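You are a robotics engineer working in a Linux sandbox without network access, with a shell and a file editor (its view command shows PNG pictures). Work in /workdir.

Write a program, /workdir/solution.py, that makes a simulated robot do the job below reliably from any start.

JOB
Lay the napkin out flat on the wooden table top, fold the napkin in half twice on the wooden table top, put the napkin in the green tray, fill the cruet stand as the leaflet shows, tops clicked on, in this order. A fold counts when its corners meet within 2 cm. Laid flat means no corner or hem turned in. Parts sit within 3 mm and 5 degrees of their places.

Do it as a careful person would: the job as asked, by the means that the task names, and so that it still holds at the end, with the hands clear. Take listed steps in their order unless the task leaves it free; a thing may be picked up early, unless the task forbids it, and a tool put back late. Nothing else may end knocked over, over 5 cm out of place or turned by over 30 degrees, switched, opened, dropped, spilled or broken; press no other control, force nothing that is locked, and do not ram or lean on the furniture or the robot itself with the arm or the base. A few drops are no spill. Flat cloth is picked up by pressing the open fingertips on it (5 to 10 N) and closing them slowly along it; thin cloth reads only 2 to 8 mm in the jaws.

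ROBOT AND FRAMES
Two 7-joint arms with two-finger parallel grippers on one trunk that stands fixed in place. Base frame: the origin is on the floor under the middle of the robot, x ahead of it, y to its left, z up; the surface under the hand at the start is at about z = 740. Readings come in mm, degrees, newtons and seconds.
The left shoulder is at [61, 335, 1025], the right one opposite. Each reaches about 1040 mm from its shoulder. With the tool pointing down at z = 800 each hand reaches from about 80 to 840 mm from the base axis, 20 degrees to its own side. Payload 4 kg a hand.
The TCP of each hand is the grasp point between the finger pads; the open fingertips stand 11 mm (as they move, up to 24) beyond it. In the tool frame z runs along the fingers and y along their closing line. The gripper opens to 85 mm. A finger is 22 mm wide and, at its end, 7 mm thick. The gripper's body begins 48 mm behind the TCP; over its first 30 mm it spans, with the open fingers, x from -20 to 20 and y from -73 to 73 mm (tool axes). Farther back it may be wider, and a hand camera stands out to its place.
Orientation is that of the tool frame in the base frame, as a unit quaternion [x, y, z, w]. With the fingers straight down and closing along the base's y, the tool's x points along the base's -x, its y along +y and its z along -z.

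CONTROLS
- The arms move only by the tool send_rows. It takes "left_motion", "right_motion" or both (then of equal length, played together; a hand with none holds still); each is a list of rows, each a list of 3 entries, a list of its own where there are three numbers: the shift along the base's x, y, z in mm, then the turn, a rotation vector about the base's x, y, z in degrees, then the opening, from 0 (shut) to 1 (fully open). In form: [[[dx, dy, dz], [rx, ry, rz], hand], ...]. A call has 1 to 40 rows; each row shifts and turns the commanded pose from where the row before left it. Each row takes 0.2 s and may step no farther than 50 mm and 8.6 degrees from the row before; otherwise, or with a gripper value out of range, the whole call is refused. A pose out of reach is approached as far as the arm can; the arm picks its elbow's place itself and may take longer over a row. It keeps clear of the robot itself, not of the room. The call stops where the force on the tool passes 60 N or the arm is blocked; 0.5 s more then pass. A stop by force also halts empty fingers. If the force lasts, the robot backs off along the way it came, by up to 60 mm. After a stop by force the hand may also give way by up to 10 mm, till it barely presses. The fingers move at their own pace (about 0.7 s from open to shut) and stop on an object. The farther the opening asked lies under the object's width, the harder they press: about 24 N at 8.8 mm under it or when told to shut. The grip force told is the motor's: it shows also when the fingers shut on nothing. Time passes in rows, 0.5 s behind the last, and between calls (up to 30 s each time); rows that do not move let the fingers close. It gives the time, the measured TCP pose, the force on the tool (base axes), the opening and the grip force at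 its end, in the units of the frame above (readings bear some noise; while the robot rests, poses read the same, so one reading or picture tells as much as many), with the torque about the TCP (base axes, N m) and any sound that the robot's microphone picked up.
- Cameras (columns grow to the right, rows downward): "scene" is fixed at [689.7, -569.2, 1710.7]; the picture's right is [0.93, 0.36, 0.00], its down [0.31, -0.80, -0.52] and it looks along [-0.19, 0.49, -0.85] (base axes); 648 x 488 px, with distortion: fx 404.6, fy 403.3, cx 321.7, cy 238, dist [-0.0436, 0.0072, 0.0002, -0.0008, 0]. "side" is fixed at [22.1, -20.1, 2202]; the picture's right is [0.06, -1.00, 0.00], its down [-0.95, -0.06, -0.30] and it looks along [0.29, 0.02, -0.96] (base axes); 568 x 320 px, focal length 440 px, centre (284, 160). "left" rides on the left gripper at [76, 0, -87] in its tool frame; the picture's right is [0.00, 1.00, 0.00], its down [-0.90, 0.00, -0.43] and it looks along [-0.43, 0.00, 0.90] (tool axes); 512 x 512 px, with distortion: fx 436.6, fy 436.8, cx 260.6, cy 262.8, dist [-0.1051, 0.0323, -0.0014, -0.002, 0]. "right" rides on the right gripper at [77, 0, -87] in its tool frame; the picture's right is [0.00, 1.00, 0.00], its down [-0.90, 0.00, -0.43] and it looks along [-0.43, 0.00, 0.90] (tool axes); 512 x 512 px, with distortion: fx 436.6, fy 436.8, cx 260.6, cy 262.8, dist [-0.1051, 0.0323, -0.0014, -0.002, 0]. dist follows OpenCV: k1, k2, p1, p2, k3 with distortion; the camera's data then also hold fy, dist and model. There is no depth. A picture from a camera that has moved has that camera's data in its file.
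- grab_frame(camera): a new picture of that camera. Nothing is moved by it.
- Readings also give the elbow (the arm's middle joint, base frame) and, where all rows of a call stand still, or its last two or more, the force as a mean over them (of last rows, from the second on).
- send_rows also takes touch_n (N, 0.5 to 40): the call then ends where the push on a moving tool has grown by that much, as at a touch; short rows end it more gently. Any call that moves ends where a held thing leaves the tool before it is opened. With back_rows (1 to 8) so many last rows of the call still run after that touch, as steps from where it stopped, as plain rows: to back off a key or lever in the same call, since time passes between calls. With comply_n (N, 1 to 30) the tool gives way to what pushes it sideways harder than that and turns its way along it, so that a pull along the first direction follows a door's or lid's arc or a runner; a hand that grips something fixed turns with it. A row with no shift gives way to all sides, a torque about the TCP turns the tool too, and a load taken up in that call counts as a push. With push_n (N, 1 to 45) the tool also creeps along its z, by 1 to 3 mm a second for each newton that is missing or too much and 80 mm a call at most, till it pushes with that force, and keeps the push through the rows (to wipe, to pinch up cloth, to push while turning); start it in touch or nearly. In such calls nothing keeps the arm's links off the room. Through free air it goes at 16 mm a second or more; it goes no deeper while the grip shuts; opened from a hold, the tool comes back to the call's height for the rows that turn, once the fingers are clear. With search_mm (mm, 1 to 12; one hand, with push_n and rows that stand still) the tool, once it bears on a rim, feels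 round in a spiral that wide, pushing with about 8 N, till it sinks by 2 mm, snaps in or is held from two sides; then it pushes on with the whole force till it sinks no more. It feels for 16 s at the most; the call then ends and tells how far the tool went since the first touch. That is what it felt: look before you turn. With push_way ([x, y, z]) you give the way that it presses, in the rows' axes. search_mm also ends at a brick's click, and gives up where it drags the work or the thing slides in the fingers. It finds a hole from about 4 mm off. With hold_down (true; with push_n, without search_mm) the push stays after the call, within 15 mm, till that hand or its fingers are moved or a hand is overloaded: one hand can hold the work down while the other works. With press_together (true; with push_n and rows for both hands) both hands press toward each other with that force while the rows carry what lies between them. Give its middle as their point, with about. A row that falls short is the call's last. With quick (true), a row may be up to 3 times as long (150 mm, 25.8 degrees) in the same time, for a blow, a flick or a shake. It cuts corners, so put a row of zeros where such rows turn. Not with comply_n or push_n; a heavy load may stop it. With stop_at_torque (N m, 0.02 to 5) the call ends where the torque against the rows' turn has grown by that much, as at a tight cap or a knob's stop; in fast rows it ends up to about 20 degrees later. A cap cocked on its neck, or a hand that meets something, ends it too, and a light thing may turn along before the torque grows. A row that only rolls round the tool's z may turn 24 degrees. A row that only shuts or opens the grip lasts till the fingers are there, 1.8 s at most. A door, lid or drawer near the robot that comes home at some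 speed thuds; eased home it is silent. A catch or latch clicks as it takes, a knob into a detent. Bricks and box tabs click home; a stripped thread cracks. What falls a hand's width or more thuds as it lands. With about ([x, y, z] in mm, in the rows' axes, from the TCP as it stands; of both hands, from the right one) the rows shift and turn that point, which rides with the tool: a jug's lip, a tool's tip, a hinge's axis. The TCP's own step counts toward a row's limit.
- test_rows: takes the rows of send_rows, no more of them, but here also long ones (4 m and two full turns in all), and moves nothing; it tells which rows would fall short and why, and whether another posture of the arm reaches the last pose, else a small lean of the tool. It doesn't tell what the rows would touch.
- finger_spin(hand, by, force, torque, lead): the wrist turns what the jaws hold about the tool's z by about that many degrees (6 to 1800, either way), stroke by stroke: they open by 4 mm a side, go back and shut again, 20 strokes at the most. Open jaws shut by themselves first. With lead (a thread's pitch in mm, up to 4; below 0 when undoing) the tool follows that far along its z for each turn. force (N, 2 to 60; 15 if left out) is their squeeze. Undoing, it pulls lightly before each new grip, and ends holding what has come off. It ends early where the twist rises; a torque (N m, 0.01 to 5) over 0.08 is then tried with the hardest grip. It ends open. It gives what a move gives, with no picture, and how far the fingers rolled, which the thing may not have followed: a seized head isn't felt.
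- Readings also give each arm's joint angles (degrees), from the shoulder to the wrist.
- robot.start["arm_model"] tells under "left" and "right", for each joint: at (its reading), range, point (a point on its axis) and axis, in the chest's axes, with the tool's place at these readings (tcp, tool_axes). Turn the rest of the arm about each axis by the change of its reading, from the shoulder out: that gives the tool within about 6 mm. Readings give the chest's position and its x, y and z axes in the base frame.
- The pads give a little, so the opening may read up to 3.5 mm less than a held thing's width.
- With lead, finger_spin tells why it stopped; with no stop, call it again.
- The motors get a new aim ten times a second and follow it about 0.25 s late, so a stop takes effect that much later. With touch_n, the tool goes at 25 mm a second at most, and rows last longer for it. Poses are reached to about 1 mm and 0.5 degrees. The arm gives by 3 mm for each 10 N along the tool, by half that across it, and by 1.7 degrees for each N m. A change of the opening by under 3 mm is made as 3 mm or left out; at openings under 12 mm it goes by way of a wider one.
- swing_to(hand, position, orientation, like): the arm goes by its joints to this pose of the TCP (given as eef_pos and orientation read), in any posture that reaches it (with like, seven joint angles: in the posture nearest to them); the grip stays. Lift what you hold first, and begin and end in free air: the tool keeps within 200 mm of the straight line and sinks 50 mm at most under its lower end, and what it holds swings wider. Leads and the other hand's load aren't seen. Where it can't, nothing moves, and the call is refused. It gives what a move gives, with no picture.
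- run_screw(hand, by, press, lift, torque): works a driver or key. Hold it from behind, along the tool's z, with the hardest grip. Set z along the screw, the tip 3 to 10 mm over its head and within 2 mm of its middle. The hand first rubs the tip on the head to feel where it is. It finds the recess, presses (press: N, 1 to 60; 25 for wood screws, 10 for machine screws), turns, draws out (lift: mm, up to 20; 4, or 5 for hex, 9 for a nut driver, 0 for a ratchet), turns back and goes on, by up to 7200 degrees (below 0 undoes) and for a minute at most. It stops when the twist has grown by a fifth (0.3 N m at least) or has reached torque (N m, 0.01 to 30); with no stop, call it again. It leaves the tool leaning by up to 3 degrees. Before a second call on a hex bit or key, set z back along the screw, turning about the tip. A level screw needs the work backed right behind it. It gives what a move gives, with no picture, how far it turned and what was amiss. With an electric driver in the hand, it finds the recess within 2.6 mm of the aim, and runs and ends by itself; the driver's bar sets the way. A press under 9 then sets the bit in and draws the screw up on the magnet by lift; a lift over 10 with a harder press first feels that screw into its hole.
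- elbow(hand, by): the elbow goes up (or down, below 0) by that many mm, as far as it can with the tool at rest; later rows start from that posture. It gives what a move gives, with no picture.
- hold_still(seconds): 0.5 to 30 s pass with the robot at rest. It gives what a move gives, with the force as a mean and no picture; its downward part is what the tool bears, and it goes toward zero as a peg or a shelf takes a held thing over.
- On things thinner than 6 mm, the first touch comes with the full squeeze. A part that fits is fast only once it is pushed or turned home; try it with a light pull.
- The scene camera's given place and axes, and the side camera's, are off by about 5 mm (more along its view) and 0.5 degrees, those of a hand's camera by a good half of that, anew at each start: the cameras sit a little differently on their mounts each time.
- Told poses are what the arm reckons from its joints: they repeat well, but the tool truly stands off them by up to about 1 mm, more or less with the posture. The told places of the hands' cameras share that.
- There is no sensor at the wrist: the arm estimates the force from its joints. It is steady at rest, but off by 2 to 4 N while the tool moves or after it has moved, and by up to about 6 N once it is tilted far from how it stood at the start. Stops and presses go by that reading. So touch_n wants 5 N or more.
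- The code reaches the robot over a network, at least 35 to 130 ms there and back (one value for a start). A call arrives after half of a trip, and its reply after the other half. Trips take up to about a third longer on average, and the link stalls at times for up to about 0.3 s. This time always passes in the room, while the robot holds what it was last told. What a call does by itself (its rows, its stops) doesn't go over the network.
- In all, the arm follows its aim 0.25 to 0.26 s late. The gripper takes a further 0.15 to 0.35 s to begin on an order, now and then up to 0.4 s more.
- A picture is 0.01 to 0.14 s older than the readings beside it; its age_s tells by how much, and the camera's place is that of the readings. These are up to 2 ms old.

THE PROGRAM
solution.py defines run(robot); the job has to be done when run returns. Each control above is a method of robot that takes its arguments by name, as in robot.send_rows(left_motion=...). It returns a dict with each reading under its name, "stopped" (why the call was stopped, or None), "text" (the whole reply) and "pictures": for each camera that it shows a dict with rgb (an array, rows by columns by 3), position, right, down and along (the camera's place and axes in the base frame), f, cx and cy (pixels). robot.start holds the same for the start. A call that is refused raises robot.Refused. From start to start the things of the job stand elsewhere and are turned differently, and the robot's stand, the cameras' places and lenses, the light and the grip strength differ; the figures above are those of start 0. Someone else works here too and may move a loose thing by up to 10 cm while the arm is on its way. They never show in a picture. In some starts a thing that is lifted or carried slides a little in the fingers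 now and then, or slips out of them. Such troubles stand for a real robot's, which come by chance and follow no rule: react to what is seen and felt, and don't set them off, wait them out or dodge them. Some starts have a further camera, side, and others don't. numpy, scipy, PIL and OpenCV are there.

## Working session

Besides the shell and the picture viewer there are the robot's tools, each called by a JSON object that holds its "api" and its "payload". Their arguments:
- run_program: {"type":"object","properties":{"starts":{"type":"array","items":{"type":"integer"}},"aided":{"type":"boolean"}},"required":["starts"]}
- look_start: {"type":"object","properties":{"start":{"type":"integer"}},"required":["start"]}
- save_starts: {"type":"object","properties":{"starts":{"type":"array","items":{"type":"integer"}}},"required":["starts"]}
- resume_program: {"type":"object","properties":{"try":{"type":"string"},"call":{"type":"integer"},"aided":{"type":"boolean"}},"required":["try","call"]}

Start 0 reads:
clock: 0.0
left_eef_pos: [449.8, 95.6, 1045.3]
left_orientation: [0.0, 1.0, 0.0, 0.0]
left_contact_force: [0.0, 0.0, 0.0]
left_wrist_torque: [0.0, 0.0, 0.0]
left_opening: 85.1
left_gripper_force: 0.0
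left_joint angles: [14.0, 22.6, -25.4, 80.6, 9.7, 78.9, 140.4]
left_elbow: [216.0, 296.9, 1414.0]
right_eef_pos: [461.4, -286.8, 1089.2]
right_orientation: [-0.001, 1.0, 0.0, 0.001]
right_contact_force: [0.0, 0.0, 0.0]
right_wrist_torque: [0.0, 0.0, 0.0]
right_opening: 85.1
right_gripper_force: 0.0
right_joint angles: [-41.2, 30.0, -78.5, 82.7, 29.5, 90.5, 144.9]
right_elbow: [208.0, -472.9, 1392.0]
chest position: [-0.1, -0.1, 1024.9]
chest axes: [[1.0, 0.0004, 0.0], [-0.0004, 1.0, 0.0], [0.0, 0.0, 1.0]]
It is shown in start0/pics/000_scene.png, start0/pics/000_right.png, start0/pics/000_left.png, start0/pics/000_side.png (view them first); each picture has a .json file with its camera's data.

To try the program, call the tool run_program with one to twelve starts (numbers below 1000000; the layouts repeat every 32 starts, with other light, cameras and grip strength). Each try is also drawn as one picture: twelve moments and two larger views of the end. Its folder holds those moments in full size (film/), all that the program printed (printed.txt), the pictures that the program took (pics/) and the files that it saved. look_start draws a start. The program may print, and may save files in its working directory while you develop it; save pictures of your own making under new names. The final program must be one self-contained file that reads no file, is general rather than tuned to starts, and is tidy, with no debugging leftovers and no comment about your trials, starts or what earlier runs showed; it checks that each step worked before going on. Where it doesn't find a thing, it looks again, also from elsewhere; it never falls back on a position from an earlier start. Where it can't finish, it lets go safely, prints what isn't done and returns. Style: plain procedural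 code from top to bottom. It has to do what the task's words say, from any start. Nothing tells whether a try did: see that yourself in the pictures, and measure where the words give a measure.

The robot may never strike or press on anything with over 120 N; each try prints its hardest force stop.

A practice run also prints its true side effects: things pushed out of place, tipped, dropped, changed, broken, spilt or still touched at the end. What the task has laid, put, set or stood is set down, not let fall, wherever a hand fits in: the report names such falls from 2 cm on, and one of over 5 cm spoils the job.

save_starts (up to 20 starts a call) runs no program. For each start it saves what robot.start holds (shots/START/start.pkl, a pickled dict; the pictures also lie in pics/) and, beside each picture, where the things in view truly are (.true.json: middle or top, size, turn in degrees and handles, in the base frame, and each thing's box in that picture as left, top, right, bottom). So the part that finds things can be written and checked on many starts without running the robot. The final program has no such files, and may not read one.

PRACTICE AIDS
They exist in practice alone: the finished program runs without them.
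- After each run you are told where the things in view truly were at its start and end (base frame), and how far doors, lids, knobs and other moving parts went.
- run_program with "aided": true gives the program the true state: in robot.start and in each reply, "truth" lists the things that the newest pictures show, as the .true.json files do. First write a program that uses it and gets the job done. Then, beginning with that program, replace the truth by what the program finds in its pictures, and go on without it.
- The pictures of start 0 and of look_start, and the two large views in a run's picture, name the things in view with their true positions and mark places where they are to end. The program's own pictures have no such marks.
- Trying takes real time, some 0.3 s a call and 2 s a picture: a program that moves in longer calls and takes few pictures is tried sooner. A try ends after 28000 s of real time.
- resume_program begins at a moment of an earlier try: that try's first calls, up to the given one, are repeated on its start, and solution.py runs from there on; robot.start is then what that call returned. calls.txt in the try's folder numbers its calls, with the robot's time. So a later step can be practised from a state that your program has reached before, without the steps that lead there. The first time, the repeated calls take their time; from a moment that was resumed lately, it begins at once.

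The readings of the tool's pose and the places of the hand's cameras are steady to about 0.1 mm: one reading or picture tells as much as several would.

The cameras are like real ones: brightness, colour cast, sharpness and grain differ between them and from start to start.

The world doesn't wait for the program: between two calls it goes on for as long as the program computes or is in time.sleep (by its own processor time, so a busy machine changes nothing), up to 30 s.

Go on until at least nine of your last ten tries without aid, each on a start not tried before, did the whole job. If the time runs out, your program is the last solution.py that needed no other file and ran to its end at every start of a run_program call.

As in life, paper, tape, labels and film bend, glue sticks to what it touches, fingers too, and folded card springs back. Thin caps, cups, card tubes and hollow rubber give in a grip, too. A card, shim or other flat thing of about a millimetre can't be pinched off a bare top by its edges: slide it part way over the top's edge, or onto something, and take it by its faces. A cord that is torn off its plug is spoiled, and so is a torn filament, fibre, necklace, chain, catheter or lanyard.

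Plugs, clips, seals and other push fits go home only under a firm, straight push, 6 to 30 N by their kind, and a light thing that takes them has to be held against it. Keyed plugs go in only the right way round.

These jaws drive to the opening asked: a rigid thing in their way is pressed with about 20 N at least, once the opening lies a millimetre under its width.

```bash
cd /workdir; ls -laR . | head -60; nproc; free -g; python3 -c "import numpy, scipy, cv2, PIL, sys; print(sys.version, numpy.__version__, scipy.__version__, cv2.__version__, PIL.__version__)"; pip list 2>/dev/null
```

```text
.:
total 16
drwxr-xr-x  4 agent agent 4096 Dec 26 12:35 .
drwxr-xr-x 22 root  root  4096 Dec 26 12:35 ..
drwxr-xr-x  2 agent agent 4096 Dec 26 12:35 pics
drwxr-xr-x  3 agent agent 4096 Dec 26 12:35 start0

./pics:
total 8
drwxr-xr-x 2 agent agent 4096 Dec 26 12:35 .
drwxr-xr-x 4 agent agent 4096 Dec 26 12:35 ..

./start0:
total 12
drwxr-xr-x 3 agent agent 4096 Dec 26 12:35 .
drwxr-xr-x 4 agent agent 4096 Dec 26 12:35 ..
drwxr-xr-x 2 agent agent 4096 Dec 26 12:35 pics

./start0/pics:
total 1388
drwxr-xr-x 2 agent agent   4096 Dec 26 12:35 .
drwxr-xr-x 3 agent agent   4096 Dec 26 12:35 ..
-rw-r--r-- 1 agent agent    270 Jan  1  1970 000_left.json
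-rw-r--r-- 1 agent agent 305304 Jan  1  1970 000_left.png
-rw-r--r-- 1 agent agent    272 Jan  1  1970 000_right.json
-rw-r--r-- 1 agent agent 355094 Jan  1  1970 000_right.png
-rw-r--r-- 1 agent agent    275 Jan  1  1970 000_scene.json
-rw-r--r-- 1 agent agent 439421 Jan  1  1970 000_scene.png
-rw-r--r-- 1 agent agent    194 Jan  1  1970 000_side.json
-rw-r--r-- 1 agent agent 287503 Jan  1  1970 000_side.png
2
               total        used        free      shared  buff/cache   available
Mem:               3           0           3           0           0           3
Swap:              0           0           0
3.13.15 (main, Aug  5 2026, 12:25:43) [GCC 15.3.0] 2.3.5 1.16.1 4.12.0 12.3.0
```

View /workdir/start0/pics/000_scene.png

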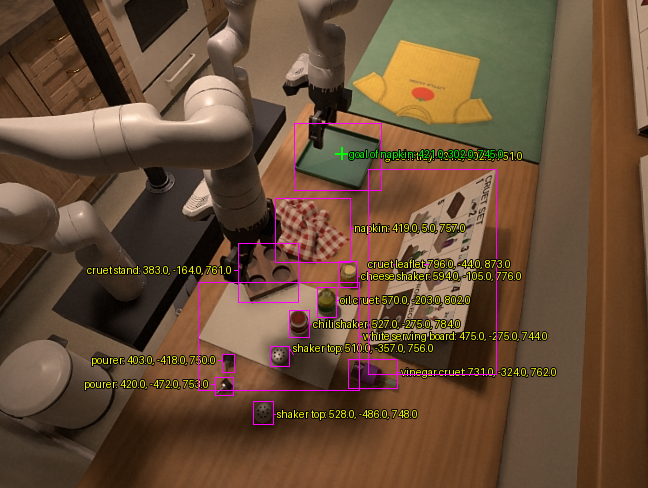

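View /workdir/start0/pics/000_right.png

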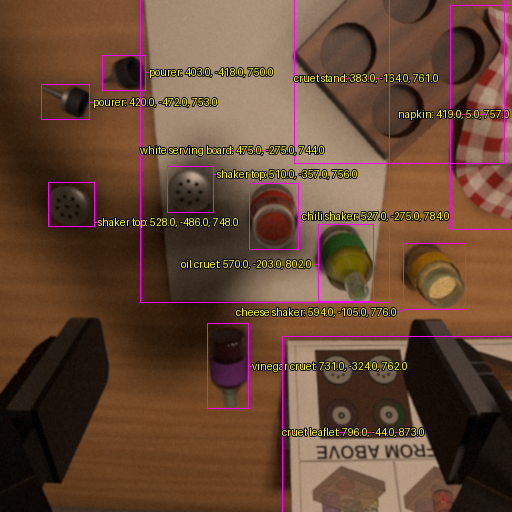

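View /workdir/start0/pics/000_left.png

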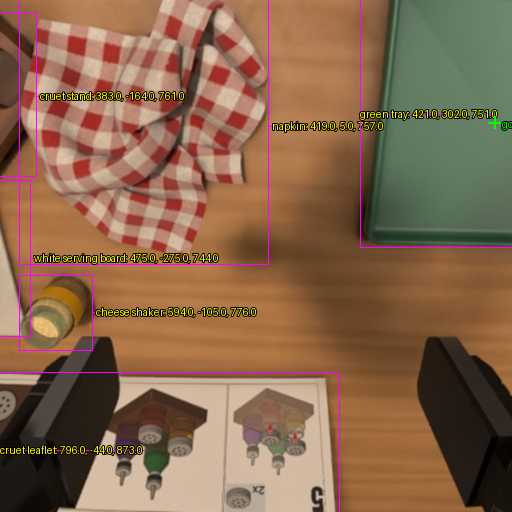

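View /workdir/start0/pics/000_side.png

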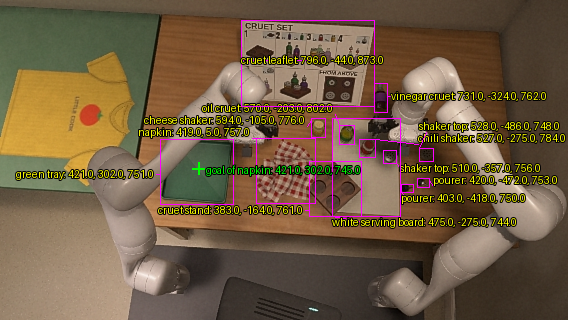

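{"api": "save_starts", "payload": {"starts": [0,1,2,3,4,5,6,7,8,9,10,11,12,13,14,15,16,17,18,19]}}

```text
shots/0: start.pkl, pics/000_scene.true.json, pics/000_right.true.json, pics/000_left.true.json, pics/000_side.true.json
shots/1: start.pkl, pics/000_scene.true.json, pics/000_right.true.json, pics/000_left.true.json, pics/000_side.true.json
shots/2: start.pkl, pics/000_scene.true.json, pics/000_right.true.json, pics/000_left.true.json, pics/000_side.true.json
shots/3: start.pkl, pics/000_scene.true.json, pics/000_right.true.json, pics/000_left.true.json, pics/000_side.true.json
shots/4: start.pkl, pics/000_scene.true.json, pics/000_right.true.json, pics/000_left.true.json, pics/000_side.true.json
shots/5: start.pkl, pics/000_scene.true.json, pics/000_right.true.json, pics/000_left.true.json, pics/000_side.true.json
shots/6: start.pkl, pics/000_scene.true.json, pics/000_right.true.json, pics/000_left.true.json, pics/000_side.true.json
shots/7: start.pkl, pics/000_scene.true.json, pics/000_right.true.json, pics/000_left.true.json, pics/000_side.true.json
shots/8: start.pkl, pics/000_scene.true.json, pics/000_right.true.json, pics/000_left.true.json, pics/000_side.true.json
shots/9: start.pkl, pics/000_scene.true.json, pics/000_right.true.json, pics/000_left.true.json, pics/000_side.true.json
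shots/10: start.pkl, pics/000_scene.true.json, pics/000_right.true.json, pics/000_left.true.json, pics/000_side.true.json
shots/11: start.pkl, pics/000_scene.true.json, pics/000_right.true.json, pics/000_left.true.json, pics/000_side.true.json
shots/12: start.pkl, pics/000_scene.true.json, pics/000_right.true.json, pics/000_left.true.json, pics/000_side.true.json
shots/13: start.pkl, pics/000_scene.true.json, pics/000_right.true.json, pics/000_left.true.json, pics/000_side.true.json
shots/14: start.pkl, pics/000_scene.true.json, pics/000_right.true.json, pics/000_left.true.json, pics/000_side.true.json
shots/15: start.pkl, pics/000_scene.true.json, pics/000_right.true.json, pics/000_left.true.json, pics/000_side.true.json
shots/16: start.pkl, pics/000_scene.true.json, pics/000_right.true.json, pics/000_left.true.json, pics/000_side.true.json
shots/17: start.pkl, pics/000_scene.true.json, pics/000_right.true.json, pics/000_left.true.json, pics/000_side.true.json
shots/18: start.pkl, pics/000_scene.true.json, pics/000_right.true.json, pics/000_left.true.json, pics/000_side.true.json
shots/19: start.pkl, pics/000_scene.true.json, pics/000_right.true.json, pics/000_left.true.json, pics/000_side.true.json
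```

```bash
cd /workdir; cat start0/pics/*.json; ls -R shots | head -50
```

```text
{"position": [373.3, 96.8, 1132.1], "right": [-0.0006, 1.0, -0.0001], "down": [0.9033, 0.0006, 0.429], "along": [0.429, 0.0001, -0.9033], "f": 436.6, "cx": 260.6, "cy": 262.8, "fy": 436.8, "dist": [-0.1051, 0.0323, -0.0014, -0.002, 0], "model": "radial", "age_s": 0.023}{"position": [384.3, -287.4, 1175.0], "right": [-0.0017, 1.0, -0.0009], "down": [0.9021, 0.0019, 0.4316], "along": [0.4316, -0.0, -0.9021], "f": 436.6, "cx": 260.6, "cy": 262.8, "fy": 436.8, "dist": [-0.1051, 0.0323, -0.0014, -0.002, 0], "model": "radial", "age_s": 0.036}{"position": [689.7, -569.2, 1710.7], "right": [0.9332, 0.3594, 0.0], "down": [0.3066, -0.7962, -0.5216], "along": [-0.1875, 0.4868, -0.8532], "f": 404.6, "cx": 321.7, "cy": 238.0, "fy": 403.3, "dist": [-0.0436, 0.0072, 0.0002, -0.0008, 0], "model": "radial", "age_s": 0.053}{"position": [22.1, -20.1, 2202.0], "right": [0.0603, -0.9982, 0.0], "down": [-0.9536, -0.0576, -0.2955], "along": [0.295, 0.0178, -0.9553], "f": 439.6, "cx": 284.0, "cy": 160.0, "age_s": 0.065}shots:
0
1
10
11
12
13
14
15
16
17
18
19
2
3
4
5
6
7
8
9

shots/0:
pics
start.pkl

shots/0/pics:
000_left.json
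000_left.png
000_left.true.json
000_right.json
000_right.png
000_right.true.json
000_scene.json
000_scene.png
000_scene.true.json
000_side.json
000_side.png
000_side.true.json

shots/1:
pics
start.pkl

shots/1/pics:
000_left.json
000_left.png
000_left.true.json
000_right.json
000_right.png
```

{"api": "save_starts", "payload": {"starts": [20,21,22,23,24,25,26,27,28,29,30,31]}}

```text
shots/20: start.pkl, pics/000_scene.true.json, pics/000_right.true.json, pics/000_left.true.json, pics/000_side.true.json
shots/21: start.pkl, pics/000_scene.true.json, pics/000_right.true.json, pics/000_left.true.json, pics/000_side.true.json
shots/22: start.pkl, pics/000_scene.true.json, pics/000_right.true.json, pics/000_left.true.json, pics/000_side.true.json
shots/23: start.pkl, pics/000_scene.true.json, pics/000_right.true.json, pics/000_left.true.json, pics/000_side.true.json
shots/24: start.pkl, pics/000_scene.true.json, pics/000_right.true.json, pics/000_left.true.json, pics/000_side.true.json
shots/25: start.pkl, pics/000_scene.true.json, pics/000_right.true.json, pics/000_left.true.json, pics/000_side.true.json
shots/26: start.pkl, pics/000_scene.true.json, pics/000_right.true.json, pics/000_left.true.json, pics/000_side.true.json
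shots/27: start.pkl, pics/000_scene.true.json, pics/000_right.true.json, pics/000_left.true.json, pics/000_side.true.json
shots/28: start.pkl, pics/000_scene.true.json, pics/000_right.true.json, pics/000_left.true.json, pics/000_side.true.json
shots/29: start.pkl, pics/000_scene.true.json, pics/000_right.true.json, pics/000_left.true.json, pics/000_side.true.json
shots/30: start.pkl, pics/000_scene.true.json, pics/000_right.true.json, pics/000_left.true.json, pics/000_side.true.json
shots/31: start.pkl, pics/000_scene.true.json, pics/000_right.true.json, pics/000_left.true.json, pics/000_side.true.json
```

```bash
cd /workdir; cat shots/0/pics/000_scene.true.json; echo; python3 -c "
import pickle
s=pickle.load(open('shots/0/start.pkl','rb'))
for k,v in s.items():
    if k=='pictures':
        for c,p in v.items(): print(c,{kk:(vv.shape if kk=='rgb' else vv) for kk,vv in p.items()})
    else: print(repr(k),':',v)
"
```

```text
{"time_s": 0.0, "things": [{"name": "napkin", "centre": [419.0, 5.0, 757.0], "corners": [[340.0, -84.0, 747.0], [488.0, -89.0, 750.0], [559.0, 19.0, 741.0], [372.0, 92.0, 750.0]], "top_z": 798.0, "own_corners": [[390.0, 35.0, 741.0], [473.0, 78.0, 761.0], [559.0, 19.0, 741.0], [340.0, -84.0, 747.0]], "lies_open": 0.32, "box": [275, 198, 350, 262]}, {"name": "wooden table top", "top": [635.0, -135.0, 740.0], "size": [1280.0, 800.0], "yaw": -90.0}, {"name": "napkin tray", "top": [421.0, 302.0, 745.0], "size": [210.0, 210.0], "yaw": -91.0}, {"name": "cruet stand", "centre": [383.0, -164.0, 761.0], "size": [132.0, 132.0, 26.0], "yaw": 135.0, "tilt": 0, "foot_top_z": [748.0, 774.0], "box": [238, 243, 298, 302]}, {"name": "oil cruet", "centre": [570.0, -203.0, 802.0], "size": [45.0, 45.0, 108.0], "yaw": -18.0, "tilt": 0, "foot_top_z": [748.0, 856.0], "box":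 [317, 287, 336, 317]}, {"name": "vinegar cruet", "centre": [731.0, -324.0, 762.0], "size": [45.0, 45.0, 108.0], "yaw": 91.0, "tilt": 90, "foot_top_z": [731.0, 793.0], "box": [348, 359, 397, 388]}, {"name": "cheese shaker", "centre": [594.0, -105.0, 776.0], "size": [45.0, 45.0, 72.0], "yaw": -71.0, "tilt": 0, "foot_top_z": [740.0, 812.0], "box": [339, 261, 357, 287]}, {"name": "chili shaker", "centre": [527.0, -275.0, 784.0], "size": [45.0, 45.0, 72.0], "yaw": -90.0, "tilt": 0, "foot_top_z": [748.0, 820.0], "box": [289, 310, 309, 337]}, {"name": "pourer", "centre": [403.0, -418.0, 750.0], "size": [26.0, 26.0, 40.0], "yaw": -135.0, "tilt": 114, "foot_top_z": [725.0, 775.0], "box": [222, 354, 234, 372]}, {"name": "pourer", "centre": [420.0, -472.0, 753.0], "size": [26.0, 26.0, 40.0], "yaw": -115.0, "tilt": 90, "foot_top_z": [740.0, 766.0], "box": [215, 377, 233, 395]}, {"name": "shaker top", "centre": [510.0, -357.0, 756.0], "size": [45.0, 45.0, 16.0], "yaw": -90.0, "tilt": 0, "foot_top_z": [748.0, 764.0], "box": [270, 346, 289, 366]}, {"name": "shaker top", "centre": [528.0, -486.0, 748.0], "size": [45.0, 45.0, 16.0], "yaw": 5.0, "tilt": 0, "foot_top_z": [740.0, 756.0], "box": [253, 401, 273, 424]}, {"name": "white serving board", "centre": [475.0, -275.0, 744.0], "size": [230.0, 340.0, 8.0], "yaw": -90.0, "tilt": 0, "foot_top_z": [740.0, 748.0], "box": [198, 282, 359, 390]}, {"name": "green tray", "centre": [421.0, 302.0, 751.0], "size": [220.0, 220.0, 22.0], "yaw": -91.0, "tilt": 0, "foot_top_z": [740.0, 762.0], "box": [294, 123, 381, 190]}, {"name": "cruet leaflet", "centre": [796.0, -44.0, 873.0], "size": [420.0, 193.0, 265.0], "yaw": -90.0, "tilt": 0, "foot_top_z": [740.0, 1005.0], "box": [368, 169, 496, 374]}]}
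'stopped' : None
'text' : clock: 0.0
left_eef_pos: [449.8, 95.6, 1045.3]
left_orientation: [0.0, 1.0, 0.0, 0.0]
left_contact_force: [0.0, 0.0, 0.0]
left_wrist_torque: [0.0, 0.0, 0.0]
left_opening: 85.1
left_gripper_force: 0.0
left_joint angles: [14.0, 22.6, -25.4, 80.6, 9.7, 78.9, 140.4]
left_elbow: [216.0, 296.9, 1414.0]
right_eef_pos: [461.4, -286.8, 1089.2]
right_orientation: [-0.001, 1.0, 0.0, 0.001]
right_contact_force: [0.0, 0.0, 0.0]
right_wrist_torque: [0.0, 0.0, 0.0]
right_opening: 85.1
right_gripper_force: 0.0
right_joint angles: [-41.2, 30.0, -78.5, 82.7, 29.5, 90.5, 144.9]
right_elbow: [208.0, -472.9, 1392.0]
chest position: [-0.1, -0.1, 1024.9]
chest axes: [[1.0, 0.0004, 0.0], [-0.0004, 1.0, 0.0], [0.0, 0.0, 1.0]]
'clock' : 0.0
'left_eef_pos' : [449.8, 95.6, 1045.3]
'left_orientation' : [0.0, 1.0, 0.0, 0.0]
'left_contact_force' : [0.0, 0.0, 0.0]
'left_wrist_torque' : [0.0, 0.0, 0.0]
'left_opening' : 85.1
'left_gripper_force' : 0.0
'left_joint angles' : [14.0, 22.6, -25.4, 80.6, 9.7, 78.9, 140.4]
'left_elbow' : [216.0, 296.9, 1414.0]
'right_eef_pos' : [461.4, -286.8, 1089.2]
'right_orientation' : [-0.001, 1.0, 0.0, 0.001]
'right_contact_force' : [0.0, 0.0, 0.0]
'right_wrist_torque' : [0.0, 0.0, 0.0]
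'right_opening' : 85.1
'right_gripper_force' : 0.0
'right_joint angles' : [-41.2, 30.0, -78.5, 82.7, 29.5, 90.5, 144.9]
'right_elbow' : [208.0, -472.9, 1392.0]
'chest position' : [-0.1, -0.1, 1024.9]
'chest axes' : [[1.0, 0.0004, 0.0], [-0.0004, 1.0, 0.0], [0.0, 0.0, 1.0]]
scene {'position': array([ 689.7, -569.2, 1710.7]), 'right': array([0.9332, 0.3594, 0.    ]), 'down': array([ 0.3066, -0.7962, -0.5216]), 'along': array([-0.1875,  0.4868, -0.8532]), 'f': 404.6, 'cx': 321.7, 'cy': 238.0, 'fy': 403.3, 'dist': array([-0.0436,  0.0072,  0.0002, -0.0008,  0.    ]), 'model': 'radial', 'age_s': 0.053, 'rgb': (488, 648, 3)}
right {'position': array([ 384.3, -287.4, 1175. ]), 'right': array([-1.7e-03,  1.0e+00, -9.0e-04]), 'down': array([0.9021, 0.0019, 0.4316]), 'along': array([ 0.4316, -0.    , -0.9021]), 'f': 436.6, 'cx': 260.6, 'cy': 262.8, 'fy': 436.8, 'dist': array([-0.1051,  0.0323, -0.0014, -0.002 ,  0.    ]), 'model': 'radial', 'age_s': 0.036, 'rgb': (512, 512, 3)}
left {'position': array([ 373.3,   96.8, 1132.1]), 'right': array([-6.e-04,  1.e+00, -1.e-04]), 'down': array([9.033e-01, 6.000e-04, 4.290e-01]), 'along': array([ 4.290e-01,  1.000e-04, -9.033e-01]), 'f': 436.6, 'cx': 260.6, 'cy': 262.8, 'fy': 436.8, 'dist': array([-0.1051,  0.0323, -0.0014, -0.002 ,  0.    ]), 'model': 'radial', 'age_s': 0.023, 'rgb': (512, 512, 3)}
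side {'position': array([  22.1,  -20.1, 2202. ]), 'right': array([ 0.0603, -0.9982,  0.    ]), 'down': array([-0.9536, -0.0576, -0.2955]), 'along': array([ 0.295 ,  0.0178, -0.9553]), 'f': 439.6, 'cx': 284.0, 'cy': 160.0, 'age_s': 0.065, 'rgb': (320, 568, 3)}
'arm_model' : {'left': {'at': [14.02, 22.65, -25.43, 80.61, 9.7, 78.91, 140.37], 'range': [[-175.0, 175.0], [-126.0, 126.0], [-175.0, 175.0], [2.0, 145.0], [-175.0, 175.0], [-117.0, 117.0], [-175.0, 175.0]], 'point': [[60.0, 330.0, -128.4], [61.3, 335.2, 0.0], [141.4, 321.8, 194.2], [216.2, 297.2, 389.4], [369.9, 161.8, 350.3], [449.9, 95.4, 329.9], [449.8, 95.3, 162.4]], 'axis': [[0.0, 0.0, -1.0], [0.2423, 0.9702, 0.0], [0.3736, -0.0933, 0.9229], [0.6034, 0.7801, -0.1654], [0.7561, -0.6256, -0.1925], [0.6375, 0.7705, 0.0], [-0.0002, 0.0002, -1.0]], 'slides': [False, False, False, False, False, False, False], 'tcp': [449.7, 95.3, 20.4], 'tool_axes': [[-1.0, -0.0005, 0.0002], [-0.0005, 1.0, 0.0002], [-0.0002, 0.0002, -1.0]]}, 'right': {'at': [-41.23, 30.02, -78.52, 82.72, 29.46, 90.51, 144.86], 'range': [[-175.0, 175.0], [-126.0, 126.0], [-175.0, 175.0], [2.0, 145.0], [-175.0, 175.0], [-117.0, 117.0], [-175.0, 175.0]], 'point': [[60.0, -330.0, -128.4], [56.5, -334.0, 0.0], [131.4, -408.2, 182.1], [207.4, -473.1, 367.4], [374.4, -348.3, 372.8], [460.8, -287.1, 374.0], [461.2, -287.0, 206.5]], 'axis': [[0.0, 0.0, 1.0], [0.659, 0.7521, 0.0], [-0.3763, 0.3298, -0.8658], [-0.507, 0.7089, 0.4904], [-0.8169, -0.5767, -0.0109], [-0.5767, 0.8169, -0.0016], [-0.0025, 0.0002, 1.0]], 'slides': [False, False, False, False, False, False, False], 'tcp': [461.5, -287.0, 64.5], 'tool_axes': [[-1.0, -0.0014, -0.0025], [-0.0014, 1.0, -0.0002], [0.0025, -0.0002, -1.0]]}}
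```

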